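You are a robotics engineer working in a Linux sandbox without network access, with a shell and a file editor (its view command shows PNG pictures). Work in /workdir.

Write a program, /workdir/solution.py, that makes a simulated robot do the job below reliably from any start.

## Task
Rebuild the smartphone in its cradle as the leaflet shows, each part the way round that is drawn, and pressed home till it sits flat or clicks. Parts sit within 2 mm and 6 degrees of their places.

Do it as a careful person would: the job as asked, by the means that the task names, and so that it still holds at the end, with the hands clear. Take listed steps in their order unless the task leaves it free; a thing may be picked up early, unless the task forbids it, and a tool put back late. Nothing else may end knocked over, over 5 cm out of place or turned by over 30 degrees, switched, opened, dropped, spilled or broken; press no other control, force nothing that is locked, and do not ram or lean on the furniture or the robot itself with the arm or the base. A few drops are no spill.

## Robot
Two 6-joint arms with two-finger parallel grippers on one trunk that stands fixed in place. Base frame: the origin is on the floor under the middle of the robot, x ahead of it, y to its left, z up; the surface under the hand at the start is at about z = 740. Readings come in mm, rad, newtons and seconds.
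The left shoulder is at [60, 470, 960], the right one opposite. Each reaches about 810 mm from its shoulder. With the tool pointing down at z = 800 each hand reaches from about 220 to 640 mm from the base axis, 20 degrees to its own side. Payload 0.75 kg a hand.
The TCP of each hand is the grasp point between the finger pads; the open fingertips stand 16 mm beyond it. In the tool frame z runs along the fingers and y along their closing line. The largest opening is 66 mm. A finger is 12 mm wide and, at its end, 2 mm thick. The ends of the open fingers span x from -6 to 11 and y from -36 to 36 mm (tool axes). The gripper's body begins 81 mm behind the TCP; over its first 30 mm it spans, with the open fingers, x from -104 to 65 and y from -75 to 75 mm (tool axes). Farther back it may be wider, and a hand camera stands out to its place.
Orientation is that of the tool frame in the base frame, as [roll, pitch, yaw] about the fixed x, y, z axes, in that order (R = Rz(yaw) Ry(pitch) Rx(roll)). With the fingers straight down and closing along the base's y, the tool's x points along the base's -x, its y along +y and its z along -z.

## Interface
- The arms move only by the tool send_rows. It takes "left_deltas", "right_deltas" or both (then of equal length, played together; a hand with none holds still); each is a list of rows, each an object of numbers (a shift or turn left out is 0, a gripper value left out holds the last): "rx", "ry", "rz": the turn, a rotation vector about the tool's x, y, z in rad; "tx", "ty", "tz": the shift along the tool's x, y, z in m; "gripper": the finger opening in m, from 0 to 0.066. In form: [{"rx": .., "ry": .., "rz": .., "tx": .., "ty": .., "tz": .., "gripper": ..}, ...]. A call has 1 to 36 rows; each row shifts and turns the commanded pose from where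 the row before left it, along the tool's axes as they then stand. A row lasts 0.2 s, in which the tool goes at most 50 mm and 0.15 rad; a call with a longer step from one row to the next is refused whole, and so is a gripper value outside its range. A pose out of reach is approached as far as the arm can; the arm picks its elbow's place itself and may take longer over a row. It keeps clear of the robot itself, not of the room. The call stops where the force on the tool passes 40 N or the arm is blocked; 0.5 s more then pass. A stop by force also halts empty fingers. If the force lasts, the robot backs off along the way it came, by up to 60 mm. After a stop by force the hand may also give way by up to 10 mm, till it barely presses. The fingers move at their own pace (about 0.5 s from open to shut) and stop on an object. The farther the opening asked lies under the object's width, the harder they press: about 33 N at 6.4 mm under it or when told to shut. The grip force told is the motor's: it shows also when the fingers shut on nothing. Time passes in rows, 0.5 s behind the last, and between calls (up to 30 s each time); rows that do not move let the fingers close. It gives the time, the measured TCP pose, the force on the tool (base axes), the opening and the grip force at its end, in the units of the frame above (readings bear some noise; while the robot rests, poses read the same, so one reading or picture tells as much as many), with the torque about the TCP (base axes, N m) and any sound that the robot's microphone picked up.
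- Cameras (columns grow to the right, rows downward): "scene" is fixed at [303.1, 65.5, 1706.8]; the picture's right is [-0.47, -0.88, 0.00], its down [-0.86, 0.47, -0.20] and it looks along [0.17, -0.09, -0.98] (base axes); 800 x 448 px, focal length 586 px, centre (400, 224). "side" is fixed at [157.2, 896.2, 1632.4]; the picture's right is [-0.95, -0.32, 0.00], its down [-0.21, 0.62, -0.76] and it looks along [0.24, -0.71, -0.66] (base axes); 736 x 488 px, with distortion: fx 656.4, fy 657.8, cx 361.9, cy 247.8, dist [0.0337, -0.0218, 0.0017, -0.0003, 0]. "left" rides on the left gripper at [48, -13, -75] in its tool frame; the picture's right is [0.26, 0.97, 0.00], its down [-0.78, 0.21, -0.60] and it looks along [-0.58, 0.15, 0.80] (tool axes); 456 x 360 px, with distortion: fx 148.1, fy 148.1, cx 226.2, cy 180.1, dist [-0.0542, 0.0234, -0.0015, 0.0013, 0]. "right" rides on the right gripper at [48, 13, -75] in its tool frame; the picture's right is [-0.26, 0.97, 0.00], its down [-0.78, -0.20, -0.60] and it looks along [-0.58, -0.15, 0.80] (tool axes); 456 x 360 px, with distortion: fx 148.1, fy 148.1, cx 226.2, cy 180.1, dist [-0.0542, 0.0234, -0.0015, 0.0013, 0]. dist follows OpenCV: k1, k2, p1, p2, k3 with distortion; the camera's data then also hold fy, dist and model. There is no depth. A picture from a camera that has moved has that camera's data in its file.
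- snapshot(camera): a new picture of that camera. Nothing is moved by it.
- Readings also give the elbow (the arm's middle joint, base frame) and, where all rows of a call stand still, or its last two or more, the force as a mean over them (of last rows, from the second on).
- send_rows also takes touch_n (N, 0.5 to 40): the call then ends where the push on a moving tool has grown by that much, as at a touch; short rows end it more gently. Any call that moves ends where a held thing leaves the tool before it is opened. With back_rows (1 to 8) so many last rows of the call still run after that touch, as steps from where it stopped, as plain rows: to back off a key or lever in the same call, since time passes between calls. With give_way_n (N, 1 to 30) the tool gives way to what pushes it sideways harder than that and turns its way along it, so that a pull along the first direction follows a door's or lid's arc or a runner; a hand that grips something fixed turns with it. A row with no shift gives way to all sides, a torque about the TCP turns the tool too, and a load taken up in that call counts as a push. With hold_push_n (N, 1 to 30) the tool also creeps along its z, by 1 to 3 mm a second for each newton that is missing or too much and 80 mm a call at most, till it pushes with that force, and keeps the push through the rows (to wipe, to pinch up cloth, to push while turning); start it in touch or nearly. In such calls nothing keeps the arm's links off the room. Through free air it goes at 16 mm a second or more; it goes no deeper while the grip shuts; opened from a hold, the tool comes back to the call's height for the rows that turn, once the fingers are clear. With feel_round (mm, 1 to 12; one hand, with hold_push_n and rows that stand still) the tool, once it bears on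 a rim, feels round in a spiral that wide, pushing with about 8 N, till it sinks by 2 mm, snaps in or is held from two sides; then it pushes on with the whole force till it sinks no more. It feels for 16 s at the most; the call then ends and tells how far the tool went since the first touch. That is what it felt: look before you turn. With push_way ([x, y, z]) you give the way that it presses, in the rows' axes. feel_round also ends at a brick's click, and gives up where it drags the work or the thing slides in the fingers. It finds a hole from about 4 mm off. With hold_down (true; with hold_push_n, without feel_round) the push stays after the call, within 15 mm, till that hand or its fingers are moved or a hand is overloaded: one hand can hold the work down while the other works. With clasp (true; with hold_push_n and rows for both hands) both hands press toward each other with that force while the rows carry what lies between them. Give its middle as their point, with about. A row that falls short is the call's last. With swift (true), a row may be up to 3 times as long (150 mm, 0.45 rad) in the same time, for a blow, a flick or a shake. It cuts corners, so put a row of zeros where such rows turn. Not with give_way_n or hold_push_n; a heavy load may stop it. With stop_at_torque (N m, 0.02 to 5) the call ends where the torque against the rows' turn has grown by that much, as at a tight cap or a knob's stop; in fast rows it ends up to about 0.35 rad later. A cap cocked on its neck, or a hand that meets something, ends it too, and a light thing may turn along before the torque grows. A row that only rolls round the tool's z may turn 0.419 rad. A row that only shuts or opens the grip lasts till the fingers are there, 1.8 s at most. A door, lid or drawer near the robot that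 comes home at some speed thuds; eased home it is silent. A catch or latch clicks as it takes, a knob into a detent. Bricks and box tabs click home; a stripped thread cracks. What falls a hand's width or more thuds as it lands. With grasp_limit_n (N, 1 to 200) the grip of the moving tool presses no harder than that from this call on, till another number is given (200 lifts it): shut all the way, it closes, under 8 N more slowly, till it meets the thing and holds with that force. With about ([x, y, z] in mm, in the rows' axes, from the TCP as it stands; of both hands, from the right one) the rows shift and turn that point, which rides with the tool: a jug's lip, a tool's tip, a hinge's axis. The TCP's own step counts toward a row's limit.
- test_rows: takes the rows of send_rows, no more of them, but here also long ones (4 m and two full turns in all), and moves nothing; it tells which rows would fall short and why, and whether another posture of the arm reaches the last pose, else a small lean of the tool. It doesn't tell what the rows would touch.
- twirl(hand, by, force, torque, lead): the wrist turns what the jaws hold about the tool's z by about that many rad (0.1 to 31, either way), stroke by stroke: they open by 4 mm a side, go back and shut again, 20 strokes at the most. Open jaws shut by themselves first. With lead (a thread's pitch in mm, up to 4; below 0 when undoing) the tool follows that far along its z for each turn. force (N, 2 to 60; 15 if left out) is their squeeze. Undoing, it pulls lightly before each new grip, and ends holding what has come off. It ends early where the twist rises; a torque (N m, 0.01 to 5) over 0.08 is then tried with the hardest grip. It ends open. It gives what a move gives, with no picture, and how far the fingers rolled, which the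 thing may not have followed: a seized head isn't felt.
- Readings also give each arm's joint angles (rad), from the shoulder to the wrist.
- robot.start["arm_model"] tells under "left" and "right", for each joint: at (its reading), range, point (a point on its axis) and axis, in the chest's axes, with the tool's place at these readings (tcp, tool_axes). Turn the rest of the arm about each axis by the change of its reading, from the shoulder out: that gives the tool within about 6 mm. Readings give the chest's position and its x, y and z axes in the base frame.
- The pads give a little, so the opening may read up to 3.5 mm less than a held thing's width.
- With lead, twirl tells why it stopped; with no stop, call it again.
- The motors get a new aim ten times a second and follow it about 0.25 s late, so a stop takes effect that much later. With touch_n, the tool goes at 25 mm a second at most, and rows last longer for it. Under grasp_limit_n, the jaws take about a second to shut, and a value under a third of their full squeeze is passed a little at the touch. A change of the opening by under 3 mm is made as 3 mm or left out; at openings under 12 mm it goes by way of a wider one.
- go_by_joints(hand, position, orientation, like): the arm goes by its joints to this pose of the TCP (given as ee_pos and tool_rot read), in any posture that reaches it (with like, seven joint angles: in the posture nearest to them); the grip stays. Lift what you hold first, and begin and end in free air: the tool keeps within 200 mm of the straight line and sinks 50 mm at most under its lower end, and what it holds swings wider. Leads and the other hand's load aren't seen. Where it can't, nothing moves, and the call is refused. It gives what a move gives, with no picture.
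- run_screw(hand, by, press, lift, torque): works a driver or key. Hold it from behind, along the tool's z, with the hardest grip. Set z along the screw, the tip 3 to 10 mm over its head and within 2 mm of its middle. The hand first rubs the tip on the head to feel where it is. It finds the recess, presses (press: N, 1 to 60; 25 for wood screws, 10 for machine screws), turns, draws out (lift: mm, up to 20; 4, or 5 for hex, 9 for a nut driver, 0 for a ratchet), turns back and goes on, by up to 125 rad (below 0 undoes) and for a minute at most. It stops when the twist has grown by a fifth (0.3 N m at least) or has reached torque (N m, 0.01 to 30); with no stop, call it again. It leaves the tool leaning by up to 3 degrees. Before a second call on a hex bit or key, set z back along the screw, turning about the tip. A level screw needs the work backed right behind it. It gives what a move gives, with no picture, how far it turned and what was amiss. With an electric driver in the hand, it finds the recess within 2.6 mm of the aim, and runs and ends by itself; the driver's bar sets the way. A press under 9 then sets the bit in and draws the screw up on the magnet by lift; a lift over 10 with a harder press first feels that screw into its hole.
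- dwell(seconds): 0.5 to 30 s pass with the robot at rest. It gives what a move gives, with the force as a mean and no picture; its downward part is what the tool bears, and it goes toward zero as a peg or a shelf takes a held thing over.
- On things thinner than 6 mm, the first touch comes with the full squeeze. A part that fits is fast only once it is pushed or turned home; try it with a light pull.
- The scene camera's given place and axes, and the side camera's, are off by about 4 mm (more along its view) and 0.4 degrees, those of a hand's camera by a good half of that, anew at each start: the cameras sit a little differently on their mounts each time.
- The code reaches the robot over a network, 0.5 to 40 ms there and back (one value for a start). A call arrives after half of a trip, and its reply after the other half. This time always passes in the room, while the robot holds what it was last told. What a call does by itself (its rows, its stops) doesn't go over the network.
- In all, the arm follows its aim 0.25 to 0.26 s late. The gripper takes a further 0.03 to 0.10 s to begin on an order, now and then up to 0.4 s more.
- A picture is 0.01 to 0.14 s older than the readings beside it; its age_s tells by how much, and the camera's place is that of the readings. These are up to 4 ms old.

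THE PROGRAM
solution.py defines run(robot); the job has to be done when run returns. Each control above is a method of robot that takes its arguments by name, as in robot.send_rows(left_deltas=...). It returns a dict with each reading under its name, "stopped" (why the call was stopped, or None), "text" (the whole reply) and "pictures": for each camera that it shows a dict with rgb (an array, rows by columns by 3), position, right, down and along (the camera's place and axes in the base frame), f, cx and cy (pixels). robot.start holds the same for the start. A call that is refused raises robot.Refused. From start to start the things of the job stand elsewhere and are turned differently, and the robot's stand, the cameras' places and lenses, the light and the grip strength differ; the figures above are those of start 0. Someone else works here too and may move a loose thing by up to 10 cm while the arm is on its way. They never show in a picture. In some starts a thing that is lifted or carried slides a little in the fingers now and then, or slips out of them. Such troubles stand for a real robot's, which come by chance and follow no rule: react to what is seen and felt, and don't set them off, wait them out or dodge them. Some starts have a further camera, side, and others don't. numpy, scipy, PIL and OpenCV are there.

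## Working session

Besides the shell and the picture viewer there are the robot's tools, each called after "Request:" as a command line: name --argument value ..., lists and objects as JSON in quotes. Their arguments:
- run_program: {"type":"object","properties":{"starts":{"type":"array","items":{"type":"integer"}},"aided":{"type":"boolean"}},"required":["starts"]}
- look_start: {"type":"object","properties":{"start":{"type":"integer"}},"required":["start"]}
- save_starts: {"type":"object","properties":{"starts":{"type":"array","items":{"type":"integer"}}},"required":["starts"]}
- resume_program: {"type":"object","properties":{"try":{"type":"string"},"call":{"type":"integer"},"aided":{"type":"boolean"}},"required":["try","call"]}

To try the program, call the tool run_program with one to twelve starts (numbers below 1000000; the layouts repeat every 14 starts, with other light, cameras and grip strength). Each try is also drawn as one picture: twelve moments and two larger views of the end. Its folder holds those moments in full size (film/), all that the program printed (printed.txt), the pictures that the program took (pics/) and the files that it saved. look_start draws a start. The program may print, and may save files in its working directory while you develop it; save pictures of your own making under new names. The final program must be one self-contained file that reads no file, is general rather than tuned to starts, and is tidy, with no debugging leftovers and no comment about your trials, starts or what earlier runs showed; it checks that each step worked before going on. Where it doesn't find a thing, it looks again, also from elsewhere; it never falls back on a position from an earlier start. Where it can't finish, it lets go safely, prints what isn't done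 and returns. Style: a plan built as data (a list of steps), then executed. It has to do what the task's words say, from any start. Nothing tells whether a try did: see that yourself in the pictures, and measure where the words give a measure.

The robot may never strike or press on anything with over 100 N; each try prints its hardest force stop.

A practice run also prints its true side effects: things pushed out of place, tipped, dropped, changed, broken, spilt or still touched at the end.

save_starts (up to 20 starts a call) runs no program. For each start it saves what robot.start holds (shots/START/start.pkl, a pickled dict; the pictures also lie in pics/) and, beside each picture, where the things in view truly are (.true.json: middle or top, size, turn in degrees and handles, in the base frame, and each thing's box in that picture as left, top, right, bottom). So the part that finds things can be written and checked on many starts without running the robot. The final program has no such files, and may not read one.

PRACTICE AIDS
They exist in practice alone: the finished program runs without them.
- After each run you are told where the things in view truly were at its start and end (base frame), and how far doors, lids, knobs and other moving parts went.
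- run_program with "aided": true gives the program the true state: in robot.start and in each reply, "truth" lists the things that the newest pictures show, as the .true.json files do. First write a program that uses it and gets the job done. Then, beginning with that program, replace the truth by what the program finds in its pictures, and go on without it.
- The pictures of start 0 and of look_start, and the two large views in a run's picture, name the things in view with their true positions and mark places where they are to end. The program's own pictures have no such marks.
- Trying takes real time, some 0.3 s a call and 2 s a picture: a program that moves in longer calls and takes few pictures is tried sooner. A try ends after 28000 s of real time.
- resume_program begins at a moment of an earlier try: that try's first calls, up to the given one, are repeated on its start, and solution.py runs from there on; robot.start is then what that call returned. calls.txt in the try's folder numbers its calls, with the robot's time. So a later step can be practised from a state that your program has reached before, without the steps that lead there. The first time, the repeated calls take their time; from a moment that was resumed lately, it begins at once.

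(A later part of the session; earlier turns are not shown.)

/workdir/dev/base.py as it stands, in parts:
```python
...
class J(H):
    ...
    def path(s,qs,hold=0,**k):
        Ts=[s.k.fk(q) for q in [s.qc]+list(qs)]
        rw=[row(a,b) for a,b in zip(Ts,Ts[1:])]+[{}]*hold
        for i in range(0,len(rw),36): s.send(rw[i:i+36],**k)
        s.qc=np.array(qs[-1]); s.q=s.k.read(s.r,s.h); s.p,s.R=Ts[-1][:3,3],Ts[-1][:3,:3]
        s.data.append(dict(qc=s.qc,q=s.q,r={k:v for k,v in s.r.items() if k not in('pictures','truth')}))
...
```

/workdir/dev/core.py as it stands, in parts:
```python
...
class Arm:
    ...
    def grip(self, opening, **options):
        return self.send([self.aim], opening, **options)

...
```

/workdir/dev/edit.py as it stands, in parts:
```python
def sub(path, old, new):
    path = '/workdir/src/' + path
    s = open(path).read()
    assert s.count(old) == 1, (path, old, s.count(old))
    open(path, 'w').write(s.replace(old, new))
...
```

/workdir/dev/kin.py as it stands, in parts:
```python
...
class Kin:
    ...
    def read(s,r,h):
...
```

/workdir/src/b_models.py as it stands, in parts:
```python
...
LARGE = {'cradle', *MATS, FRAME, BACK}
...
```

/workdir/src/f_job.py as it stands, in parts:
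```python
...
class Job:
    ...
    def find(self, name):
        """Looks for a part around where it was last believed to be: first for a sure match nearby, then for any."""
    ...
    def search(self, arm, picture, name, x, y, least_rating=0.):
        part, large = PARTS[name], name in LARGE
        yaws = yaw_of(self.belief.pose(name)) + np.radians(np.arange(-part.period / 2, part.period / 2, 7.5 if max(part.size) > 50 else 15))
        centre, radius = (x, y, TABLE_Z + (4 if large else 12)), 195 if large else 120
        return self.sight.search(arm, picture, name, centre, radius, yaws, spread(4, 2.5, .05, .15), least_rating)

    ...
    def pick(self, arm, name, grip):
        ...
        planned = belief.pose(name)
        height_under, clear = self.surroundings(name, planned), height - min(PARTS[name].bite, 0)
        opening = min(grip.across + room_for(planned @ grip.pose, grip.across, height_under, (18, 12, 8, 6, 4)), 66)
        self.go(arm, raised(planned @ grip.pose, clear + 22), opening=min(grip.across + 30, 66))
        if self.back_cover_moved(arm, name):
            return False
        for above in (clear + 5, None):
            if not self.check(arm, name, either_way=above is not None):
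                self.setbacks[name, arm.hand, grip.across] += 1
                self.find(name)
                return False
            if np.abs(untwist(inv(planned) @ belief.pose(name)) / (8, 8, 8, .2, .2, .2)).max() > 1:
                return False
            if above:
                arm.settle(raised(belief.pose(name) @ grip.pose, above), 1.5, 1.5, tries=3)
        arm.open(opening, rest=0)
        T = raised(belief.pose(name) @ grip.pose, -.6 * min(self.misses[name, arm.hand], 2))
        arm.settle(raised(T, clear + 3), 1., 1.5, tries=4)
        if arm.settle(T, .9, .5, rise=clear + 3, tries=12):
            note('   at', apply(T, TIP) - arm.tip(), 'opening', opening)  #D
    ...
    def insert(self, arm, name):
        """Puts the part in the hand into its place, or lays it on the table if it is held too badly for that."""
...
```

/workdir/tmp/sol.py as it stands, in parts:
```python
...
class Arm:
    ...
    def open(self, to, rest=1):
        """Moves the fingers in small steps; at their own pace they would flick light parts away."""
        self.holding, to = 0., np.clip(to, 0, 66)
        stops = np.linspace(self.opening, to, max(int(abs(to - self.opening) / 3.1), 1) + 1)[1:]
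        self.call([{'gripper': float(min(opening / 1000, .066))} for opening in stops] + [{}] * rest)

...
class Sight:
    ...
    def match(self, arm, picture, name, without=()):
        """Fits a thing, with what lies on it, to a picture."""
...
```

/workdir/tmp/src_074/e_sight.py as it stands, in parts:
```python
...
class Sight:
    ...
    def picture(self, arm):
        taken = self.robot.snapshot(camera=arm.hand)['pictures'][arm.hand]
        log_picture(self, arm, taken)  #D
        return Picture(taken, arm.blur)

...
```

```bash
cd /workdir && cat src/e_sight.py; cat tmp/crop.py; cat tmp/s.sh
```

```text
# ------------------------------------------------------------------------------------------------ sight

WORK_DEPTH = 690.


def tones(colours):
    """Colours in terms in which a change of the light is a mere shift."""
    bright = np.maximum(colours[..., :1], 0)
    return np.concatenate([.5 * np.log((bright + 30) / 200), 2 * colours[..., 1:] / (bright + 50)], -1)


class Sight:
    """Measures and finds things in the pictures of the hand cameras."""

    def __init__(self, robot, belief):
        self.robot, self.belief = robot, belief

    def bodies(self, names, seen_from=None):
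        return [(SHAPES[name], self.belief.pose(name, seen_from)) for name in names]

    def others(self, but):
        return [name for name in self.belief.local if name in SHAPES and name not in but]

    def fingers(self, arm):
        return finger_shape(arm.opening), self.belief.pose(arm.tool, arm.camera)

    def picture(self, arm):
        taken = self.robot.snapshot(camera=arm.hand)['pictures'][arm.hand]
        log_picture(self, arm, taken)  #D
        return Picture(taken, arm.blur)

    def match(self, arm, picture, name, without=()):
        """Fits a thing, with what lies on it, to a picture."""
        T, J = self.belief.locate(name, arm.camera)
        prior = J @ self.belief.cov @ J.T + np.diag(np.square(spread(.06, .1, .001, .001)))
        names = [] if name == arm.tool else self.belief.family(name, without)
        still = self.bodies(self.others(names), arm.camera) + [(TABLE, self.belief.pose(None, arm.camera))]
        moving, still = (self.bodies(names, arm.camera), still + [self.fingers(arm)]) if names else ([self.fingers(arm)], still)
        size = np.abs(moving[0][0].corners[:, :2]).max()
        doubt = np.sqrt(np.diag(prior) @ np.square([1, 1, .3, .3 * size, .3 * size, size])) * picture.focal[0] / np.linalg.norm(T[:3, 3])
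        steps = [step for step, limit in ((6, 6), (3, 2.5), (1.7, 1)) if doubt > limit and size > 6 * step] + [1, 1]
        shift, information, template = align(picture, moving, still, T, prior, steps)
        return template, (J, prior, shift, information)

    def accept(self, arm, name, template, finding):
        likeness, support = template.likeness(), template.support()
        log_match(arm, name, template, finding, likeness, support)  #D
        if likeness < .62 or support < (np.clip(1.25 - likeness, .3, .45) if name in PARTS else .3):
            return False
        self.belief.learn(*finding)
        if likeness > .8:
            arm.blur = float(np.sqrt(np.clip(arm.blur ** 2 + template.softer, .3, 2.5)))
        return True

    def see(self, arm, picture, name, without=()):
        """Tells whether a thing shows where it is believed to be, and takes in its exact pose if so."""
        return self.accept(arm, name, *self.match(arm, picture, name, without))

    def tell_way_round(self, arm, picture, name):
        """Takes a part to lie the other way round, or on its other face, if the picture is more like that."""
        def rating(other):
            self.belief.local[name] = other
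            return self.match(arm, picture, name)[0].rating()

        pose = self.belief.local[name]
        others = [pose @ turned for turned in faces_of(name)[1:] + [flat(yaw=np.pi)] * (PARTS[name].period == 360)]
        ratings = [rating(other) - .07 for other in others] + [rating(pose)]
        note('   ends', name, np.array(ratings), level=2 if np.argmax(ratings) == len(others) else 0)  #D
        if np.argmax(ratings) < len(others):
            self.belief.put(name, self.belief.parent[name], others[np.argmax(ratings)], spread(3, 1.5, .05, .1))

    def relief(self, x, y, half, pitch, but):
        """A function that gives the height of the known things under points, for a square around (x, y)."""
        bodies = [(TABLE, np.eye(4))] + self.bodies(self.others(but))
        heights = from_above(bodies, x, y, half, pitch)[2]

        def height_under(points):
            cells = np.clip(np.round((np.asarray(points)[..., :2] - (x, y)) / pitch).astype(int) + len(heights) // 2, 0, len(heights) - 1)
            return heights[cells[..., 1], cells[..., 0]]
        return height_under

    def candidates(self, arm, picture, name, centre, radius, yaws, count):
        """Level poses around centre at which the picture is more like the thing's top view than like the known things."""
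        family = self.belief.family(name)
        bodies, camera = self.bodies(family, name), self.belief.pose(arm.camera)
        corners = np.vstack([apply(T, shape.corners) for shape, T in bodies])
        extent, plane = np.hypot(*corners[:, :2].T).max(), centre[2] + .6 * corners[:, 2].max()
        pitch = max(extent / 45, .8 * (camera[2, 3] - plane) / picture.focal[0])
        half = extent + 6 * pitch
        paints, known, _ = from_above([(TABLE, np.eye(4))] + self.bodies(self.others(family)), *centre[:2], radius + half, pitch)
        steps = (np.arange(len(known)) - len(known) // 2) * pitch
        x, y = np.meshgrid(steps + centre[0], steps + centre[1])
        points = apply(inv(camera), np.c_[x.ravel(), y.ravel(), np.full(x.size, plane)])
        colours, inside = picture.sample(points, 1)
        hidden = grow(raster([self.fingers(arm)], -2, -2, .02, 200, 200)[0] > 0, 2)
        cells = np.clip(np.round((points[:, :2] / np.maximum(points[:, 2:], 1) + 2) / .02), 0, 199).astype(int)
        inside = (inside & ~hidden[cells[:, 1], cells[:, 0]]).reshape(x.shape) & (paints != UNKNOWN)[known] & (x < WORK_DEPTH)
        image, behind = tones(colours).reshape(*x.shape, 3), tones(np.array([colour_of(paint) for paint in paints]))[known]
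        for limit in (.18, .12, .08):
            plain = inside & np.isin(paints, ('table', 'mat'))[known] & (np.linalg.norm((image - behind)[..., 1:], axis=2) < limit)
            image -= np.median((image - behind)[plain], axis=0) if plain.any() else 0

        def misfit(tone):
            return np.float32(np.minimum(np.square(image - tone).sum(2) / .08, 1) * inside)

        def mean_under(layer, mask, weights=1):
            return cv2.matchTemplate(np.float32(layer), np.float32(mask * weights / mask.sum()), cv2.TM_CCORR)

        strange, scores = misfit(behind), []
        gains = {paint: strange - misfit(tones(colour_of(paint))) for shape, _ in bodies for paint in set(shape.paints) & set(PAINTS)}
        for yaw in yaws:
            paints, pattern, _ = from_above([(shape, flat(yaw=yaw) @ T) for shape, T in bodies], 0, 0, half, pitch)
            body = (paints != UNKNOWN)[pattern]
            core, ring = ~grow(~body, 1), grow(body, 5) & ~grow(body, 3)
            drawn = smooth(np.float32(tones(np.array([colour_of(paint) for paint in paints]))[pattern]), .7)
            drawn -= drawn[core].mean(0)
            colours = sum(mean_under(gains[paint], body, pattern == number) for number, paint in enumerate(paints) if paint in gains)
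            common = sum(mean_under(image[..., i], core, drawn[..., i]) for i in range(3))
            variance = mean_under(np.square(image).sum(2), core) - sum(mean_under(image[..., i], core) ** 2 for i in range(3))
            markings = 2 * common / (variance + np.square(drawn[core]).sum(1).mean() + .001) * mean_under(inside, core) ** 3
            scores.append(colours + markings - .7 * mean_under(np.where(inside, strange, .3), ring))
        scores, found = np.array(scores), []
        for _ in range(count):
            which, row, column = np.unravel_index(scores.argmax(), scores.shape)
            found.append(flat(*(centre[:2] + (np.array([column, row]) - scores.shape[1] // 2) * pitch), centre[2], yaws[which]))
            note('     rough %.3f' % scores.max(), found[-1][:2, 3], np.degrees(yaws[which]).round(), level=3)  #D
            for layer, yaw in zip(scores, yaws):
                if np.cos(yaw - yaws[which]) > .7 or len(found) > 2:
                    cv2.circle(layer, (column, row), 8, -9, -1)
        return found

    def search(self, arm, picture, name, centre, radius, yaws, sigma, least_rating=0.):
        """Looks for a thing around a point; takes in the best match, or else leaves the belief as it is."""
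        belief, loose = self.belief, name in PARTS
        before = dict(belief.local), dict(belief.parent), belief.cov.copy()
        poses = self.candidates(arm, picture, name, np.array(centre, float), radius, yaws, 8)
        if loose:
            poses = self.resting(arm, name, poses, centre, radius)
        results = []
        for pose in (pose @ face for pose in poses for face in faces_of(name)):
            upright = pose[2, 2] > 0
            doubt = sigma if upright else sigma * (1, 1, .25, .1, .1, 1)
            belief.put(name, None, pose, doubt)
            template, finding = self.match(arm, picture, name)
            rating = template.rating()
            note('   candidate', name, pose[:3, 3], np.degrees(yaw_of(pose)).round(), upright, '%.2f %.2f %.2f view %.2f %.2f' % (template.likeness(), template.support(), rating, template.in_view(0), template.in_view(5)), level=2)  #D
            contrast, share, least = (0, .55, least_rating) if upright else (5, .75, 1.5)
            if name in LARGE or template.in_view(contrast) > share and rating > least:
                results.append((rating, pose, doubt, template, finding))
                if rating > 1.9:
                    break
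        if results:
            _, pose, doubt, template, finding = max(results, key=lambda result: result[0])
            belief.put(name, None, pose, doubt)
            if template.support() > .45 and self.accept(arm, name, template, finding):
                belief.loosen(name, doubt / 2)
                self.see(arm, picture, name)
                return True
        belief.local, belief.parent, belief.cov = before
        return False

    def resting(self, arm, name, poses, centre, radius):
        """Moves poses along the line of sight onto what lies under them, and leaves out those that other parts take up."""
        (length, width, height), eye = PARTS[name].size, self.belief.pose(arm.camera)[:3, 3]
        height_under = self.relief(*centre[:2], radius + 100, 2, self.belief.family(name))
        kept = []
        for pose in poses:
            z = np.median(height_under(apply(pose, at_height(np.vstack([rect(length * s, width * s) for s in (.1, .3, .5)]), 0))))
            x, y, _ = eye + (pose[:3, 3] - eye) * (eye[2] - z - .6 * height) / (eye[2] - pose[2, 3] - .6 * height)
            taken = [other for other in self.others([name, FRAME, BOARD]) if other in PARTS
                     and np.hypot(*(self.belief.pose(other)[:2, 3] - (x, y))) < 7]
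            if z > TABLE_Z - 5 and not taken:
                kept.append(flat(x, y, z, yaw_of(pose)))
        return kept
import sys; sys.path.insert(0,'/workdir/dev')
from offline import *
import dbg
# crop.py RUN name half scale i j k
L=pickle.load(open(f'/workdir/runs/{sys.argv[1]}/log.pkl','rb')); n=sys.argv[2]; h=int(sys.argv[3]); k=float(sys.argv[4]); ims=[]
for i in map(int,sys.argv[5:]):
    l=L[i]; p=l['poses'][n][:3,3]; u,v=(p[:2]/p[2]*l['pic']['f']+(l['pic']['cx'],l['pic']['cy'])).astype(int)
    im=cv2.copyMakeBorder(np.ascontiguousarray(l['pic']['rgb'][...,::-1]),h,h,h,h,cv2.BORDER_CONSTANT)[v:v+2*h,u:u+2*h]
    ims.append(dbg.label(cv2.resize(im,None,fx=k,fy=k,interpolation=cv2.INTER_CUBIC),f"{i} {l['cam'][0]} {l['tag']}"))
cv2.imwrite('/workdir/tmp/v.png',dbg.sheet(ims,1300))
python3 tmp/sum.py $(ls runs | grep "^$1_") | grep -v '^[a-z ]*: \([lr][-0-9/]*> \)\?[lr][-0-9/t]* \(D[-0-9.]*\|H[0-9/.]*\) ([0-9.,-]*)\( P[0-9]*+ ([0-9.,-]*)\)\? @[0-9]*$'
```

```bash
cd /workdir && grep -n "wide camera" runs/075_start95/trace.txt | head -70 | cut -c1-220; python3 - <<'E'
import pickle
L=pickle.load(open('/workdir/runs/075_start95/log.pkl','rb'))
print(len(L))
for i,l in enumerate(L[:70]): print(i,l['cam'],l['tag'], end=' | ')
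E
```

```text
216:LEG wide camera right cost 9.5 heading 0 lean 28 to [400.   0.   0.]
220:   ends wide camera [1.11 2.37]
221:   see r wide camera     like 0.96 sup 0.81 shift [0.2  0.09 0.01] [-0.  0. -1.] chi 0.4 blur 0.66
222:   OFFSET wide camera [  12.67 -222.99   -9.28   -1.35    0.51  178.33]
226:   see r wide camera     like 0.94 sup 0.80 shift [-0.01  0.02  0.02] [-0. -0. -1.] chi 0.2 blur 0.66
227:   OFFSET wide camera [  12.64 -223.01   -9.26   -1.32    0.44  177.21]
236:CK 105 held wide camera t=189 truth [606.0, -174.0, 783.0] yaw -81.0 tilt 1 [780.0, 786.0]
240:   see r wide camera     like 0.96 sup 0.76 shift [-0.35  0.06 -0.09] [-0. -1. -3.] chi 0.4 blur 0.67
241:   OFFSET wide camera [-192.    -56.87   -3.88   -7.12  -16.46  -15.12]
245:LEG wide camera left cost 3.5 heading 0 lean 36 tilt [0. 0.]
249:   ends wide camera [0.37 0.05]
250:   see l wide camera     like 0.35 sup 0.10 shift [-0.99 -3.59  0.05] [ 0.  0. -2.] chi 1.1 blur 0.72
251:   see l wide camera     like 0.34 sup 0.10 shift [-1.09 -3.32  0.05] [1. 1. 2.] chi 0.8 blur 0.72
252:   OFFSET wide camera [-196.63  -54.36  -16.47 3140.66  -20.54    0.34]
264:   candidate wide camera [346.23 -40.32 740.01] -15.0 True 0.90 0.67 1.94 view 1.00 1.00
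265:   see l wide camera     like 0.90 sup 0.67 shift [0.26 0.79 1.06] [-10.   3. 167.] chi 1.2 blur 0.72
266:   see l wide camera     like 0.92 sup 0.69 shift [0.18 0.34 1.13] [-12.  -2.  50.] chi 0.7 blur 0.68
267:FOUND wide camera [346.82 -39.41 742.15  -1.22   0.2   -2.73]
268:LEG wide camera left cost 7.1 heading -90 lean 36 tilt [8. 0.]
272:   ends wide camera [ 0.46 -0.28]
273:   see l wide camera     like 0.26 sup 0.49 shift [-1.72  2.06 -0.71] [-4. -2. 20.] chi 0.9 blur 0.64
274:   see l wide camera     like 0.28 sup 0.50 shift [-1.73  2.05 -1.31] [-19. -12.  31.] chi 0.9 blur 0.64
275:   OFFSET wide camera [-250.5   -94.19  -14.29 3118.21  -89.56   -5.14]
287:   candidate wide camera [345.7  -39.28 740.01] -3.0 True 0.95 0.88 2.42 view 1.00 1.00
288:   see r wide camera     like 0.95 sup 0.88 shift [ 0.94 -0.47  0.52] [-0. -6.  8.] chi 0.3 blur 0.65
289:   see r wide camera     like 0.95 sup 0.88 shift [ 0.11 -0.03  0.31] [ -0. -10.   0.] chi 0.2 blur 0.64
290:FOUND wide camera [346.61 -39.77 740.82  -0.03  -0.87  -2.29]
291:LEG wide camera left cost 8.1 heading -90 lean 36 tilt [8. 0.]
295:   ends wide camera [ 0.43 -0.27]
296:   see l wide camera     like 0.23 sup 0.48 shift [-2.31  1.46 -0.69] [-3. -2. -1.] chi 0.9 blur 0.64
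297:   see l wide camera     like 0.24 sup 0.48 shift [-2.3   1.4  -1.24] [-18.  -7.  -2.] chi 0.8 blur 0.64
298:   OFFSET wide camera [-250.73  -94.71  -15.67 3139.18  -78.01   24.33]
310:   candidate wide camera [345.76 -39.77 740.01] -2.0 True 0.95 0.88 2.41 view 1.00 1.00
311:   see r wide camera     like 0.95 sup 0.88 shift [0.66 0.14 0.58] [-4. -4. -1.] chi 0.3 blur 0.63
312:   see r wide camera     like 0.94 sup 0.87 shift [ 0.11 -0.04  0.35] [-5. -6.  3.] chi 0.2 blur 0.65
313:FOUND wide camera [346.45 -39.71 740.92  -0.52  -0.56  -2.19]
314:LEG wide camera left cost 9.1 heading -90 lean 36 tilt [8. 0.]
318:   ends wide camera [ 0.46 -0.26]
319:   see l wide camera     like 0.18 sup 0.35 shift [-1.11  0.3  -0.02] [  1.   0. -12.] chi 0.4 blur 0.64
320:   see l wide camera     like 0.18 sup 0.36 shift [-1.15  0.32 -0.04] [  5.   2. -40.] chi 0.4 blur 0.64
321:   OFFSET wide camera [-250.79  -94.58  -15.6  3130.84  -75.11   15.99]
333:   candidate wide camera [345.83 -39.62 740.01] -2.0 True 0.95 0.89 2.40 view 1.00 1.00
334:   see r wide camera     like 0.95 sup 0.89 shift [ 0.55 -0.08  0.52] [-2. -8.  7.] chi 0.3 blur 0.66
335:   see r wide camera     like 0.95 sup 0.89 shift [ 0.12 -0.05  0.32] [ -2. -12.   2.] chi 0.3 blur 0.65
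336:FOUND wide camera [346.44 -39.76 740.84  -0.26  -1.15  -1.67]
337:LEG wide camera left cost 10.1 heading -90 lean 36 tilt [8. 0.]
341:   ends wide camera [ 0.75 -0.34]
342:   see l wide camera     like 0.25 sup 0.52 shift [-2.34  1.85 -0.88] [-5. -2. -5.] chi 1.0 blur 0.64
343:   see l wide camera     like 0.26 sup 0.51 shift [-2.29  1.72 -1.39] [-20.  -7. -18.] chi 0.9 blur 0.64
344:   OFFSET wide camera [-250.8   -94.65  -15.72 3135.55  -60.76   32.16]
356:   candidate wide camera [345.97 -39.53 740.01] -2.0 True 0.96 0.88 2.43 view 1.00 1.00
357:   see r wide camera     like 0.96 sup 0.88 shift [ 0.38  0.03 -0.12] [ -2.  -6. -30.] chi 0.3 blur 0.64
358:   see r wide camera     like 0.95 sup 0.88 shift [0.04 0.   0.01] [-1. -8. -0.] chi 0.1 blur 0.65
359:FOUND wide camera [346.35 -39.51 739.91  -0.19  -0.8   -3.41]
360:LEG wide camera left cost 11.1 heading -90 lean 36 tilt [8. 0.]
364:   ends wide camera [ 0.42 -0.33]
365:   see l wide camera     like 0.15 sup 0.36 shift [-0.8   0.37 -0.04] [  1.   0. -11.] chi 0.3 blur 0.64
366:   see l wide camera     like 0.14 sup 0.36 shift [-0.9   0.45 -0.09] [  3.   2. -32.] chi 0.3 blur 0.64
367:   OFFSET wide camera [-250.81  -94.4   -16.68 3135.68 -108.47   22.83]
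379:   candidate wide camera [345.59 -39.43 740.01] -3.0 True 0.93 0.84 2.34 view 1.00 1.00
380:   see r wide camera     like 0.93 sup 0.84 shift [ 0.7  -0.21  0.  ] [-4. -4. 29.] chi 0.3 blur 0.65
381:   see r wide camera     like 0.93 sup 0.84 shift [ 0.03 -0.02 -0.01] [-5. -6.  4.] chi 0.1 blur 0.66
382:FOUND wide camera [346.25 -39.68 740.01  -0.51  -0.57  -1.53]
383:LEG wide camera left cost 12.1 heading -90 lean 36 tilt [8. 0.]
387:   ends wide camera [ 0.51 -0.21]
388:   see l wide camera     like 0.21 sup 0.39 shift [-1.2   0.95 -0.14] [  1.  -0. -10.] chi 0.5 blur 0.64
389:   see l wide camera     like 0.21 sup 0.39 shift [-1.2   0.96 -0.26] [  4.  -1. -28.] chi 0.4 blur 0.64
390:   OFFSET wide camera [-250.83  -94.55  -16.61 3131.54  -56.87   16.64]
402:   candidate wide camera [346.01 -39.57 740.01] -2.0 True 0.95 0.88 2.39 view 1.00 1.00
403:   see r wide camera     like 0.95 sup 0.88 shift [ 0.31 -0.05  0.12] [-2. -6. -6.] chi 0.2 blur 0.65
72
0 left 14.2 | 1 left 17.9 | 2 left 21.6 | 3 right 29.1 | 4 left 36.5 | 5 left 36.5 | 6 left 39.6 | 7 left 52.6 | 8 left 54.9 | 9 left 66.5 | 10 left 69.2 | 11 left 71.9 | 12 right 78.7 | 13 right 80.9 | 14 right 97.2 | 15 left 111.5 | 16 left 113.6 | 17 left 129.4 | 18 left 131.6 | 19 left 148.2 | 20 left 153.2 | 21 left 155.9 | 22 left 158.9 | 23 right 166.2 | 24 right 168.4 | 25 right 192.7 | 26 left 206.6 | 27 left 208.7 | 28 left 219.7 | 29 right 235.0 | 30 left 250.8 | 31 right 263.4 | 32 left 279.3 | 33 right 291.6 | 34 left 307.5 | 35 right 320.0 | 36 left 335.8 | 37 right 348.3 | 38 left 364.4 | 39 right 377.0 | 40 left 393.0 | 41 right 405.4 | 42 left 421.4 | 43 right 433.8 | 44 left 449.3 | 45 right 461.6 | 46 left 477.7 | 47 right 492.9 | 48 left 508.8 | 49 right 521.7 | 50 left 537.5 | 51 right 550.3 | 52 left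 566.3 | 53 right 579.1 | 54 left 595.0 | 55 right 607.8 | 56 left 624.0 | 57 right 636.3 | 58 left 652.2 | 59 right 664.7 | 60 left 680.4 | 61 right 692.7 | 62 left 708.6 | 63 right 723.7 | 64 left 739.4 | 65 right 751.8 | 66 left 767.8 | 67 right 780.2 | 68 left 796.0 | 69 right 808.4 | 
```

```bash
cd /workdir && sed -n 236,292p runs/075_start95/trace.txt | cut -c1-200; python3 - <<'E'
import pickle,cv2,numpy as np,sys
sys.path.insert(0,'dev')
L=pickle.load(open('/workdir/runs/075_start95/log.pkl','rb'))
ims=[]
for i in (27,28,29,30):
    l=L[i]; im=np.ascontiguousarray(l['pic']['rgb'][...,::-1]).copy()
    im=cv2.resize(im,None,fx=1.4,fy=1.4,interpolation=cv2.INTER_CUBIC)
    p=l['poses']['wide camera'][:3,3]; u,v=((p[:2]/p[2]*l['pic']['f']+(l['pic']['cx'],l['pic']['cy']))*1.4).astype(int)
    cv2.circle(im,(u,v),3,(0,0,255),-1); cv2.putText(im,f"{i} {l['cam']}",(5,20),0,.7,(0,255,0),2)
    ims.append(im)
cv2.imwrite('tmp/v.png',np.vstack([np.hstack(ims[:2]),np.hstack(ims[2:])]))
E
```

```text
CK 105 held wide camera t=189 truth [606.0, -174.0, 783.0] yaw -81.0 tilt 1 [780.0, 786.0]
   run t=192.7 miss [-5.16  0.52 -3.13] [ 9.62 17.76  0.12] F [-2.8 -7.7  2. ] sag [-4.  1.  3. 11.  5.  2.] q [ 1.09  0.87  1.24 -0.62  0.9  -1.73]
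  picture 25 t=192.7
   see r cradle          like 0.95 sup 0.77 shift [-0.34  1.05  0.48] [-5. -2.  1.] chi 2.1 blur 0.66
   see r wide camera     like 0.96 sup 0.76 shift [-0.35  0.06 -0.09] [-0. -1. -3.] chi 0.4 blur 0.67
   OFFSET wide camera [-192.    -56.87   -3.88   -7.12  -16.46  -15.12]
   run t=194.7 miss [0.82 1.09 0.56] [-1.33 -4.61  3.09] F [-3.2 -6.8  3.5] sag [-3.  2.  3.  9.  1.  4.] q [ 1.1   0.89  1.26 -0.6   0.87 -1.72]
   run t=196.4 miss [-0.4  -1.18 -0.16] [ 2.16 -1.5   2.92] F [-3.9 -8.   4.3] sag [-3.  2.  3.  9.  1.  4.] q [ 1.1   0.91  1.24 -0.61  0.87 -1.72]
   room 10
LEG wide camera left cost 3.5 heading 0 lean 36 tilt [0. 0.]
   run t=206.6 miss [-1.8  -1.05 -0.52] [ 1.85  8.09 -2.22] F [-3.5  8.3  3. ] sag [-3. -1.  3. -4.  4. -6.] q [-1.14  0.85  1.3   0.75  0.85  1.5 ]
  picture 26 t=206.6
   see l cradle          like 0.95 sup 0.76 shift [-0.58 -0.53  0.98] [-7. -6. -1.] chi 2.3 blur 0.69
   ends wide camera [0.37 0.05]
   see l wide camera     like 0.35 sup 0.10 shift [-0.99 -3.59  0.05] [ 0.  0. -2.] chi 1.1 blur 0.72
   see l wide camera     like 0.34 sup 0.10 shift [-1.09 -3.32  0.05] [1. 1. 2.] chi 0.8 blur 0.72
   OFFSET wide camera [-196.63  -54.36  -16.47 3140.66  -20.54    0.34]
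   run t=208.7 miss [-0.07  1.62 -0.16] [2.99 3.75 1.69] F [-2.   7.2  2.1] sag [-4. -0.  3. -3.  7. -5.] q [-1.16  0.77  1.32  0.68  0.9   1.56]
  picture 27 t=208.7
   see l cradle          like 0.96 sup 0.78 shift [-0.2   0.27 -0.19] [-2.  1.  0.] chi 1.3 blur 0.72
     rough 0.664 [348.3  -36.63] -15.0
     rough 0.183 [308.81 -24.87] 15.0
     rough 0.179 [307.97  37.31] -0.0
     rough 0.151 [307.97  44.87] -0.0
     rough 0.082 [307.13  30.58] -0.0
     rough 0.071 [308.81 -17.31] -0.0
     rough 0.053 [307.97 -24.87] -45.0
     rough 0.050 [504.58  21.34] -0.0
   candidate wide camera [346.23 -40.32 740.01] -15.0 True 0.90 0.67 1.94 view 1.00 1.00
   see l wide camera     like 0.90 sup 0.67 shift [0.26 0.79 1.06] [-10.   3. 167.] chi 1.2 blur 0.72
   see l wide camera     like 0.92 sup 0.69 shift [0.18 0.34 1.13] [-12.  -2.  50.] chi 0.7 blur 0.68
FOUND wide camera [346.82 -39.41 742.15  -1.22   0.2   -2.73]
LEG wide camera left cost 7.1 heading -90 lean 36 tilt [8. 0.]
   run t=219.7 miss [ 3.18  0.52 -0.52] [  3.58 -12.02  12.35] F [-4.8  6.   2. ] sag [ 0.  1.  3. -2.  1. 11.] q [-0.91  0.76  1.5  -0.93  0.54 -1.73]
  picture 28 t=219.7
   see l cradle          like 0.00 sup 0.00 shift [0. 0. 0.] [0. 0. 0.] chi 0.0 blur 0.64
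   ends wide camera [ 0.46 -0.28]
   see l wide camera     like 0.26 sup 0.49 shift [-1.72  2.06 -0.71] [-4. -2. 20.] chi 0.9 blur 0.64
   see l wide camera     like 0.28 sup 0.50 shift [-1.73  2.05 -1.31] [-19. -12.  31.] chi 0.9 blur 0.64
   OFFSET wide camera [-250.5   -94.19  -14.29 3118.21  -89.56   -5.14]
   run t=235.0 miss [ 0.63 -1.06 -0.05] [-1.49 -0.48  1.02] F [-1.5 -5.3  2.7] sag [-3.  1.  3.  8.  3.  3.] q [ 1.13  0.66  1.55 -0.8   0.84 -1.54]
  picture 29 t=235.0
   see r cradle          like 0.96 sup 0.65 shift [-0.94  0.08 -0.47] [-1.  6.  2.] chi 1.5 blur 0.67
     rough 0.942 [347.84 -40.11] -3.0
     rough 0.174 [308.93 -10.3 ] -3.0
     rough 0.167 [507.63  24.47] -33.0
     rough 0.158 [309.76 -76.54] -3.0
     rough 0.147 [308.93 -17.76] -3.0
     rough 0.109 [309.76  -3.68] -18.0
     rough 0.088 [520.05  22.81] -18.0
     rough 0.072 [308.93 -69.09] -18.0
   candidate wide camera [345.7  -39.28 740.01] -3.0 True 0.95 0.88 2.42 view 1.00 1.00
   see r wide camera     like 0.95 sup 0.88 shift [ 0.94 -0.47  0.52] [-0. -6.  8.] chi 0.3 blur 0.65
   see r wide camera     like 0.95 sup 0.88 shift [ 0.11 -0.03  0.31] [ -0. -10.   0.] chi 0.2 blur 0.64
FOUND wide camera [346.61 -39.77 740.82  -0.03  -0.87  -2.29]
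LEG wide camera left cost 8.1 heading -90 lean 36 tilt [8. 0.]
   run t=250.8 miss [-1.09  0.02 -0.69] [-2.64  1.71 -3.71] F [-4.4  6.6  2.8] sag [-1.  1.  2. -3.  3.  7.] q [-0.93  0.75  1.5  -0.85  0.5  -1.82]
```

View /workdir/tmp/v.png

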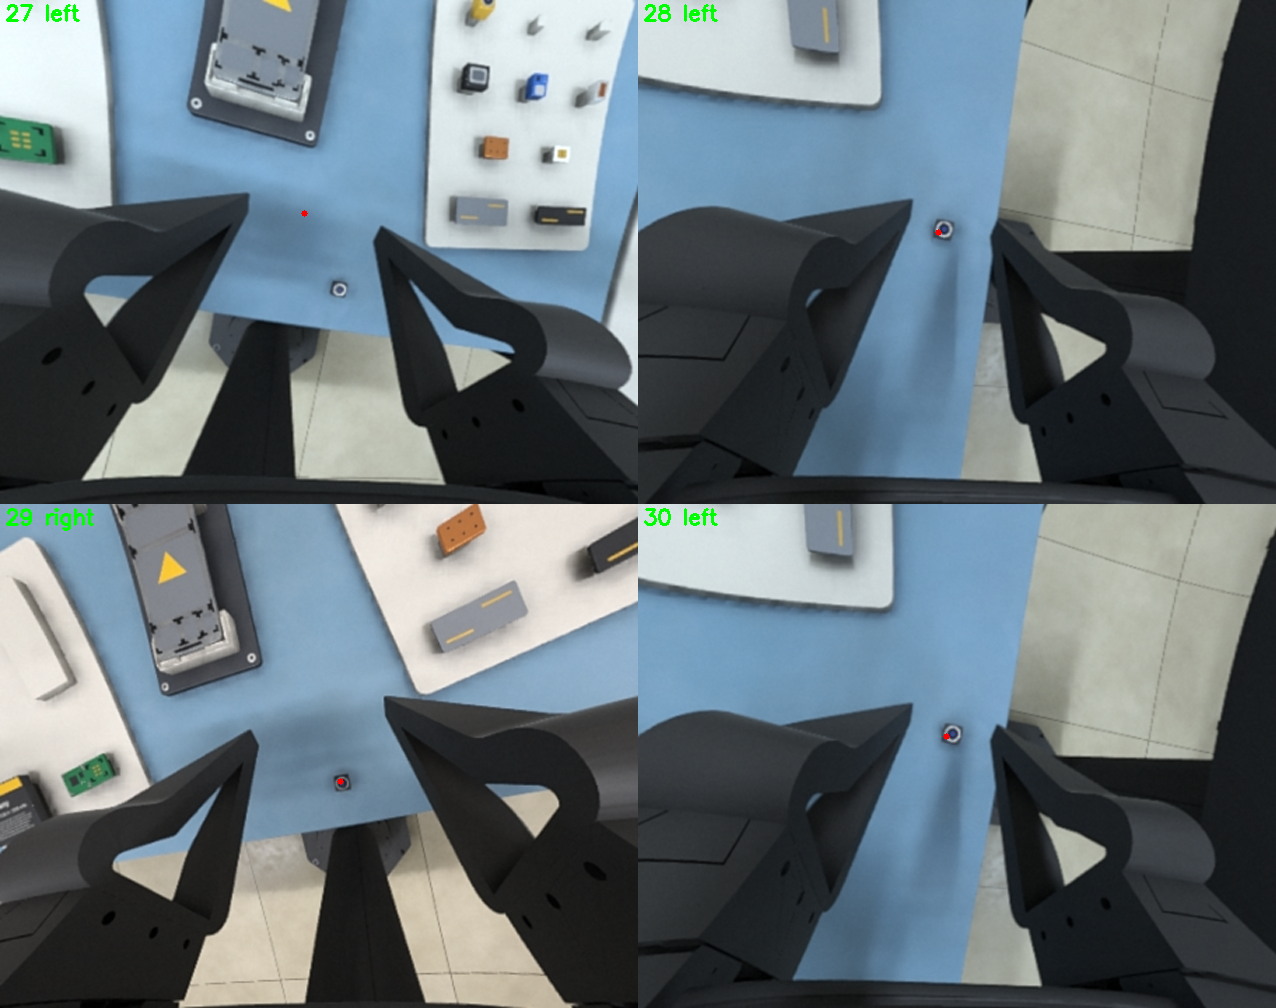

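```bash
cd /workdir && python3 - <<'E'
import glob,re
import numpy as np
for f in sorted(glob.glob('runs/0[5-7]*/trace.txt')):
    if '075_start95' in f: continue
    L=open(f).read().split('\n')
    for i,l in enumerate(L):
        m=re.match(r'\s+ends (.*?) \[(.*)\]',l)
        if m:
            r=np.array(m.group(2).split(),float)
            if r.argmax()!=len(r)-1 or r.max()<1.2:
                nxt=[x for x in L[i+1:i+3] if 'see' in x]
                print(f.split('/')[1],m.group(1),r,[re.search(r'like \S+ sup \S+',x).group(0) for x in nxt])
E
```

```text
062_start69 card reader [-0.63  0.  ] ['like 0.22 sup 0.01', 'like 0.24 sup 0.03']
063_start61 card reader [-0.15  0.32] ['like 0.29 sup 0.04', 'like 0.26 sup 0.03']
063_start61 board cover [1.14 0.66] ['like 0.97 sup 0.44']
063_start61 wide camera [1.6  1.38] ['like 0.98 sup 0.70']
063_start68 card reader [-0.46 -0.04] ['like -0.04 sup 0.00', 'like -0.04 sup 0.00']
063_start68 earpiece [-0.07 -0.11] ['like 0.09 sup 0.01', 'like 0.09 sup 0.01']
064_start60 speaker cover [0.33 1.14] ['like 0.61 sup 0.53', 'like 0.35 sup 0.48']
064_start60 speaker cover [0.41 0.91] ['like 0.67 sup 0.24', 'like 0.42 sup 0.22']
074_start72 back cover [1.25 0.74] ['like 0.91 sup 0.64']
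074_start72 back cover [2.37 1.36] ['like 0.96 sup 0.87']
074_start73 main camera [ 0.02 -0.15] ['like 0.10 sup 0.02', 'like 0.09 sup 0.02']
074_start78 screen frame [-0.25 -0.22] ['like 0.03 sup -0.01', 'like 0.02 sup 0.00']
074_start81 earpiece [-0.12 -0.26] ['like -0.03 sup 0.01', 'like -0.02 sup 0.01']
074_start82 back cover [-0.07 -0.01] ['like 0.11 sup 0.08', 'like 0.32 sup 0.12']
074_start83 main camera [ 0.16 -0.  ] ['like 0.17 sup 0.04', 'like 0.17 sup 0.04']
074_start83 back cover [-0.25 -0.14] ['like 0.08 sup -0.00', 'like 0.08 sup 0.09']
075_start92 back cover [0.83 0.05] ['like 0.70 sup 0.51']
075_start92 back cover [2.11 1.08] ['like 0.88 sup 0.80']
075_start93 main camera [-0.06 -0.19] ['like 0.08 sup -0.00', 'like 0.07 sup -0.01']
```

```bash
cd /workdir && cat src/c_match.py | sed -n 1,257p
```

```text
# ------------------------------------------------------------------------------------------------ matching

RGB_TO_YCC = np.array([[.299, .587, .114], [-.169, -.331, .5], [.5, -.419, -.081]], np.float32) * 1.7
HUE_WEIGHTS = np.float32([1, 2, 2])


def colour_of(paint):
    name, _, side = paint.partition('|')
    return RGB_TO_YCC @ np.array(PAINTS.get(name, (0, 0, 0)), np.float32) * (.72 if side else 1)


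def smooth(image, sigma):
    return cv2.GaussianBlur(image, (0, 0), sigma)


def grow(mask, by):
    return cv2.dilate(mask.astype(np.uint8), cv2.getStructuringElement(cv2.MORPH_ELLIPSE, (2 * by + 1,) * 2)) > 0


def raster(bodies, x0, y0, pitch, width, height):
    """Draws (shape, pose in the camera) pairs on a grid of the plane z = 1.

    Returns each pixel's face number, its inverse depth, and the paint and body number of each face."""
    xs = (x0 + pitch * np.arange(width)).astype(np.float32)
    ys = (y0 + pitch * np.arange(height)).astype(np.float32)
    near, face = np.zeros((height, width), np.float32), np.zeros((height, width), np.int16)
    drawn = [(UNKNOWN, -1)]
    for body, (shape, T) in enumerate(bodies):
        corners, normals, first = apply(T, shape.corners), shape.normals @ T[:3, :3].T, shape.first[:-1]
        offsets = np.sum(normals * corners[first], 1)
        cells = (corners[:, :2] / np.maximum(corners[:, 2:], 1e-3) - (x0, y0)) / pitch
        low = np.clip(np.ceil(np.minimum.reduceat(cells, first)), 0, (width, height)).astype(int)
        high = np.clip(np.floor(np.maximum.reduceat(cells, first)) + 1, 0, (width, height)).astype(int)
        behind = np.minimum.reduceat(corners[:, 2], first) < 1
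        low[behind], high[behind] = 0, (width, height)
        edges = np.cross(corners[shape.next], corners)
        edges[np.abs(edges[:, 0]) < 1e-9, 0] = 1e-9
        slope, start, is_left = -edges[:, 1:2] / edges[:, :1], -edges[:, 2:] / edges[:, :1], edges[:, :1] > 0
        planes = (normals / np.minimum(offsets, -1e-3)[:, None]).astype(np.float32)
        facing = (offsets < -1e-3) & (high > low).all(1) & (np.maximum.reduceat(corners[:, 2], first) > 1)
        for f in np.flatnonzero(facing):
            ring = slice(shape.first[f], shape.first[f + 1])
            box = slice(low[f, 1], high[f, 1]), slice(low[f, 0], high[f, 0])
            x, y = xs[box[1]], ys[box[0]]
            cut = slope[ring] * y + start[ring]
            left = np.where(is_left[ring], cut, -1e9).max(0).astype(np.float32)[:, None]
            right = np.where(is_left[ring], 1e9, cut).min(0).astype(np.float32)[:, None]
            nearness = (planes[f, 1] * y + planes[f, 2])[:, None] + planes[f, 0] * x
            front = (x >= left) & (x <= right) & (nearness > near[box])
            np.copyto(near[box], nearness, where=front)
            np.copyto(face[box], len(drawn), where=front)
            drawn.append((shape.paints[f], body))
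    return face, near, drawn


def from_above(bodies, x, y, half, pitch):
    """The paints, and each pixel's paint number and height, in a square around (x, y); columns run along x, rows along y."""
    size, distance, level = 2 * int(half / pitch) + 1, 15000., apply(bodies[0][1], bodies[0][0].corners[0])[2]
    view, corner = inv(pose_of(np.diag([1., -1, -1]), (x, y, level + distance))), -(size // 2) * pitch / distance
    face, near, drawn = raster([(shape, view @ T) for shape, T in bodies], corner, corner, pitch / distance, size, size)
    paints, numbers = np.unique([paint.partition('|')[0] for paint, _ in drawn], return_inverse=True)
    return paints, numbers[face[::-1]], level + distance - 1 / np.maximum(near[::-1], .5 / distance)


class Picture:
    def __init__(self, taken, blur=.7):
        self.image = taken['rgb'].astype(np.float32) @ RGB_TO_YCC.T
        self.focal = np.array([taken['f'], taken.get('fy', taken['f'])])
        self.centre = np.array([taken['cx'], taken['cy']])
        self.size = np.array(self.image.shape[1::-1])
        self.distortion = taken.get('dist', (0, 0, 0, 0, 0))
        U, _, V = np.linalg.svd(np.array([taken['right'], taken['down'], taken['along']], float).T)
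        self.pose = pose_of(U @ V, taken['position'])
        self.blur, self.levels = blur, {}

    def sample(self, points, step):
        """The colours at which points in the camera's axes show, smoothed for a step in pixels, and which are in view."""
        if step not in self.levels:
            self.levels[step] = smooth(self.image, .8 * np.sqrt(step * step - 1)) if step > 1 else self.image
        x, y = (points[:, :2] / np.maximum(points[:, 2:], 1)).T
        k1, k2, p1, p2, _ = self.distortion
        r2 = np.minimum(x * x + y * y, 6)
        gain = 1 + r2 * (k1 + k2 * r2)
        u = self.focal[0] * (x * gain + 2 * p1 * x * y + p2 * (r2 + 2 * x * x)) + self.centre[0]
        v = self.focal[1] * (y * gain + p1 * (r2 + 2 * y * y) + 2 * p2 * x * y) + self.centre[1]
        inside = (u > 1) & (u < self.size[0] - 2) & (v > 1) & (v < self.size[1] - 2)
        u, v = (np.resize(a.astype(np.float32), (len(points) // 256 + 1, 256)) for a in (u, v))
        colours = cv2.remap(self.levels[step], u, v, cv2.INTER_CUBIC, borderMode=cv2.BORDER_REPLICATE)
        return colours.reshape(-1, 3)[:len(points)], inside


class Template:
    """The models as the camera should see them, kept for a band of pixels along the edges of the moving ones."""

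    def __init__(self, picture, moving, still, step):
        self.picture, self.step, self.empty = picture, step, True
        self.pitch = pitch = step / picture.focal[0]
        corners = np.vstack([apply(T, shape.corners) for shape, T in moving])
        seen = corners[:, :2] / np.maximum(corners[:, 2:], 5)
        self.low = low = np.maximum(seen.min(0) - 6 * pitch, -picture.centre / picture.focal)
        high = np.minimum(seen.max(0) + 6 * pitch, (picture.size - picture.centre) / picture.focal)
        width, height = np.ceil((high - low) / pitch).astype(int)
        self.size = height, width
        if min(self.size) < 8:
            return
        fine, blur = (3, picture.blur) if step == 1 else (2, .8)
        face, near, drawn = raster(moving + still, *(low - pitch * (fine - 1) / (2 * fine)), pitch / fine, width * fine, height * fine)
        drawn = [(UNKNOWN if step == 1 and paint.startswith(SHADOWY) else paint, body) for paint, body in drawn]
        paints = [UNKNOWN] + sorted({paint for paint, _ in drawn} - {UNKNOWN})
        label = np.array([paints.index(paint) for paint, _ in drawn], np.uint8)[face]
        mine = np.array([0 <= body < len(moving) for _, body in drawn])[face]

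        def pooled(mask):
            return cv2.resize(mask.view(np.uint8) * 255, (width, height), interpolation=cv2.INTER_AREA) > 0

        square, reach = np.ones((3, 3), np.uint8), int(1.5 + 1.5 * blur)
        own = cv2.dilate(near * mine, square)
        edges = pooled((cv2.dilate(label, square) != cv2.erode(label, square)) & (own > 0))
        known = ~grow(pooled((label == 0) | ~mine & (own > 0) & (near > own * 1.012)), reach)
        known[[0, 1, -2, -1]] = known[:, [0, 1, -2, -1]] = False
        band = grow(edges, reach + 2) & known
        self.at, self.core, self.extent = np.nonzero(band), grow(edges, reach)[band], grow(edges, reach).sum()
        if self.core.sum() < 20:
            return
        self.empty, count = False, len(self.core)
        own, mine = (layer[fine // 2::fine, fine // 2::fine] for layer in (own, mine))
        self.label, self.palette = label[fine // 2::fine, fine // 2::fine], np.array([colour_of(p) for p in paints])  #D
        self.inner = ~grow(~mine, reach + 1)[band]
        nearness = np.where(mine, cv2.dilate(own, square), cv2.dilate(own, np.ones((2 * reach + 5,) * 2, np.uint8)))[band]
        self.points = np.c_[low[0] + pitch * self.at[1], low[1] + pitch * self.at[0], np.ones(count)] / np.maximum(nearness, 1e-4)[:, None]
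        slot = np.full(self.size, -1)
        slot[band] = np.arange(count)
        beside = (slot[self.at[0] + dy, self.at[1] + dx] for dy, dx in ((0, 1), (0, -1), (1, 0), (-1, 0)))
        self.beside = [np.where(other < 0, slot[band], other) for other in beside]
        shares, colours = [], []
        self.kept = []  #D
        for number, box in enumerate(ndimage.find_objects(label), 1):
            if box is None:
                continue
            y, x = (slice(max(b.start // fine - reach - 2, 0), min(b.stop // fine + reach + 3, n)) for b, n in zip(box, self.size))
            rows = slot[y, x]
            if rows.max() >= 0:
                patch = (label[y.start * fine:y.stop * fine, x.start * fine:x.stop * fine] == number).astype(np.float32)
                patch = smooth(cv2.resize(patch, rows.shape[::-1], interpolation=cv2.INTER_AREA), blur)
                shares.append(np.zeros((2, count), np.float32))
                shares[-1][:, rows[rows >= 0]] = patch[rows >= 0], (smooth(patch, .9) if step == 1 else patch)[rows >= 0]
                colours.append(colour_of(paints[number]))
                self.kept.append(paints[number])  #D
        self.bright_share, self.hue_share = np.stack(shares, 2)
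        self.colours = self.nominal = np.array(colours)
        self.trust = np.ones(count, np.float32)

    def painted(self, colours):
        return np.hstack([self.bright_share @ colours[:, :1], self.hue_share @ colours[:, 1:]])

    def gradients(self, values):
        east, west, south, north = (values[other] for other in self.beside)
        return (east - west) / 2, (south - north) / 2, east + west + south + north - 4 * values

    def around(self, values, sigma):
        sheet = np.zeros(self.size + values.shape[1:], np.float32)
        sheet[self.at] = values
        box = (int(2.4 * sigma) | 1,) * 2
        return (smooth(sheet, sigma) if sigma < 2 else cv2.blur(cv2.blur(sheet, box), box))[self.at]

    def explain(self, shift, freedom):
        """What is left of the picture once light and paints are fitted, with the moving bodies shifted."""
        image, self.inside = self.picture.sample(apply(shift, self.points), self.step)
        weight = self.inside * (self.trust + .02)
        sums = self.around(np.c_[weight * image[:, 0], weight * (self.bright_share @ self.colours[:, 0])], 5) + 1e-2
        shade = sums[:, 0] / sums[:, 1]
        level = (weight @ image[:, 0] + 1) / (weight @ (self.bright_share @ self.nominal[:, 0]) + 1)
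        image /= (np.clip(shade * (weight.sum() + 1e-6) / (weight @ shade + 1e-6), .3, 3) * level)[:, None]
        if freedom:
            ridge, fitted = 1.5 / freedom, []
            for share, channels in ((self.bright_share, slice(0, 1)), (self.hue_share, slice(1, 3))):
                weighted = (share * weight[:, None]).T
                fitted.append(np.linalg.solve(weighted @ share + ridge * np.eye(len(weighted)),
                                              weighted @ image[:, channels] + ridge * self.nominal[:, channels]))
            self.colours = np.hstack(fitted).astype(np.float32)
        self.image, self.model = image, self.painted(self.colours)
        return image - self.model

    def normal_equations(self, shift, anchor, freedom, scale):
        """Least squares for a further shift, counted in the axes of anchor."""
        rest = self.explain(shift, freedom)
        gx, gy, bend = self.gradients(self.model)
        slope = (gx * gx + gy * gy).sum(1)
        use = self.core & self.inside & (slope > 12)
        bend = bend[:, 0] * use
        self.softer = float((self.trust * bend) @ rest[:, 0] / ((self.trust * bend) @ bend + 1e3))
        rest[:, 0] -= self.softer * bend
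        local = self.around(np.c_[(rest * rest).sum(1), slope], .8)
        self.trust = (1 / (1 + local[:, 0] / (3 * scale ** 2 + .5 * local[:, 1]))).astype(np.float32)
        points, weight, gx, gy, rest = self.points[use], self.trust[use] / (1 + slope[use] / 2500), gx[use], gy[use], rest[use]
        flows = []
        for axis in (0, 1):
            way = np.zeros_like(points)
            way[:, axis], way[:, 2] = 1, -points[:, axis] / points[:, 2]
            way /= self.pitch * points[:, 2:]
            flows.append(np.hstack([way @ anchor[:3, :3], np.cross(points - anchor[:3, 3], way) @ anchor[:3, :3]]))
        U, V = flows
        self.last = use, weight, U, V, gx, gy, rest  #D
        xx, xy, yy = ((weight * (a * b).sum(1))[:, None] for a, b in ((gx, gx), (gx, gy), (gy, gy)))
        noise = 8 * max(weight @ (rest * rest).sum(1) / (weight.sum() + 1e-6), 30)
        return ((U.T @ (xx * U + xy * V) + V.T @ (xy * U + yy * V)) / noise,
                -(U.T @ (weight * (gx * rest).sum(1)) + V.T @ (weight * (gy * rest).sum(1))) / noise)

    def likeness(self):
        """How well the fine structure of the picture goes with that of the model, from -1 to 1."""
        if self.empty:
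            return 0.
        inside = self.inside[:, None].astype(np.float32)
        weight = self.around(inside[:, 0], 2.5)[:, None] + 1e-3
        a, b = ((layer - self.around(layer * inside, 2.5) / weight) * inside * self.core[:, None] * HUE_WEIGHTS
                for layer in (self.image, self.painted(.2 * self.nominal + .8 * self.colours)))
        return float((a * b).sum() / np.sqrt((a * a).sum() * (b * b).sum() + 1e-6))

    def support(self, marks=False):
        """The share of the model's edges that the picture shows too, in the colours they should have.

        With marks, only the edges inside the outline count, and against the model if they hardly show."""
        if self.empty:
            return 0.
        seen, drawn = (np.hstack(self.gradients(layer * HUE_WEIGHTS)[:2]) for layer in (self.image, self.painted(self.nominal)))
        power = (drawn * drawn).sum(1)
        weight = self.core * self.inside * (self.inner if marks else 1) * power / (power + 60)
        return float(weight @ (2 * (seen * drawn).sum(1) / ((seen * seen).sum(1) + power + 1e-3) - .25 * marks) / (weight.sum() + 5))

    def in_view(self, contrast):
        """The share of the model's edges that the picture could show, with at least this contrast."""
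        if self.empty:
            return 0.
        slope = self.around(np.square(np.hstack(self.gradients(self.painted(self.nominal) * HUE_WEIGHTS)[:2])).sum(1), 1.5)
        return (self.core & self.inside & (slope >= contrast ** 2)).sum() / self.extent

    def rating(self):
        return self.likeness() + self.support() + self.support(marks=True)


def align(picture, moving, still, anchor, prior, steps):
    """Shifts the moving bodies, as one, till they match the picture; all poses are in the camera's axes.

    Returns the shift in the axes of anchor, the information that the picture gives on it, and the last template."""
    stiffness, shift, information = np.linalg.inv(prior), np.eye(4), np.zeros((6, 6))
    for step in steps:
        now, further = anchor @ shift, np.eye(4)
        template = Template(picture, [(shape, now @ inv(anchor) @ T) for shape, T in moving], still, step)
        for i in range(0 if template.empty else 9):
            freedom, scale = (1 if i else .05, 8) if step == 1 else (.03 * (i > 2), 16)
            information, pull = template.normal_equations(now @ further @ inv(now), now, freedom, scale)
            change = np.linalg.solve(information + stiffness, pull - stiffness @ untwist(shift @ further))
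            further = further @ twist(change)
            if i > 1 and change @ information @ change < .1:
                break
        shift = shift @ further
    return untwist(shift), information, template
```

```bash
cd /workdir && cp -r src tmp/src_075 && cat > tmp/ed.py <<'E'
from edit import *
sub('e_sight.py', """        if np.argmax(ratings) < len(others):
            self.belief.put""", """        if np.argmax(ratings) < len(others) and max(ratings) > 1:
            self.belief.put""")
sub('e_sight.py', "if the picture is more like that.", "if the picture is clearly more like that.")
sub('f_job.py', """                self.setbacks[name, arm.hand, grip.across] += 1
                self.find(name)
""", """                self.setbacks[name, arm.hand, grip.across] += 1
                if name in LARGE or not self.search(arm, self.sight.picture(arm), name, *planned[:2, 3], 1.8):
                    self.find(name)
""")
E
PYTHONPATH=dev python3 tmp/ed.py
python3 - <<'E'
import glob,re
from collections import Counter
c=Counter()
for f in sorted(glob.glob('/workdir/runs/07[45]*/trace.txt')):
    if '075_start95' in f: continue
    L=open(f).read().split('\n'); leg=''
    for i,l in enumerate(L):
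        if l.startswith('LEG'): leg=l
        m=re.match(r'\s+see (\w) (cradle|wide mat|module mat)\s+like (\S+) sup (\S+)',l)
        if m:
            ok=float(m.group(3))>=.62 and float(m.group(4))>=.3
            c[m.group(2),ok]+=1
            if not ok: print(f.split('/')[3],l[:60],'|',leg[:70])
print(c)
E
```

```text
074_start83    see l wide mat        like 0.52 sup 0.28 shift [-0.16  1. | LEG back cover left cost 11.1 heading 180 lean -7 to [380.   0.   0.]
075_start84    see r module mat      like 0.55 sup 0.62 shift [ 0.1   0. | LEG loudspeaker right cost 0.5 heading 90 lean 36 tilt [0. 0.]
Counter({('cradle', True): 3570, ('module mat', True): 532, ('wide mat', True): 335, ('wide mat', False): 1, ('module mat', False): 1})
```

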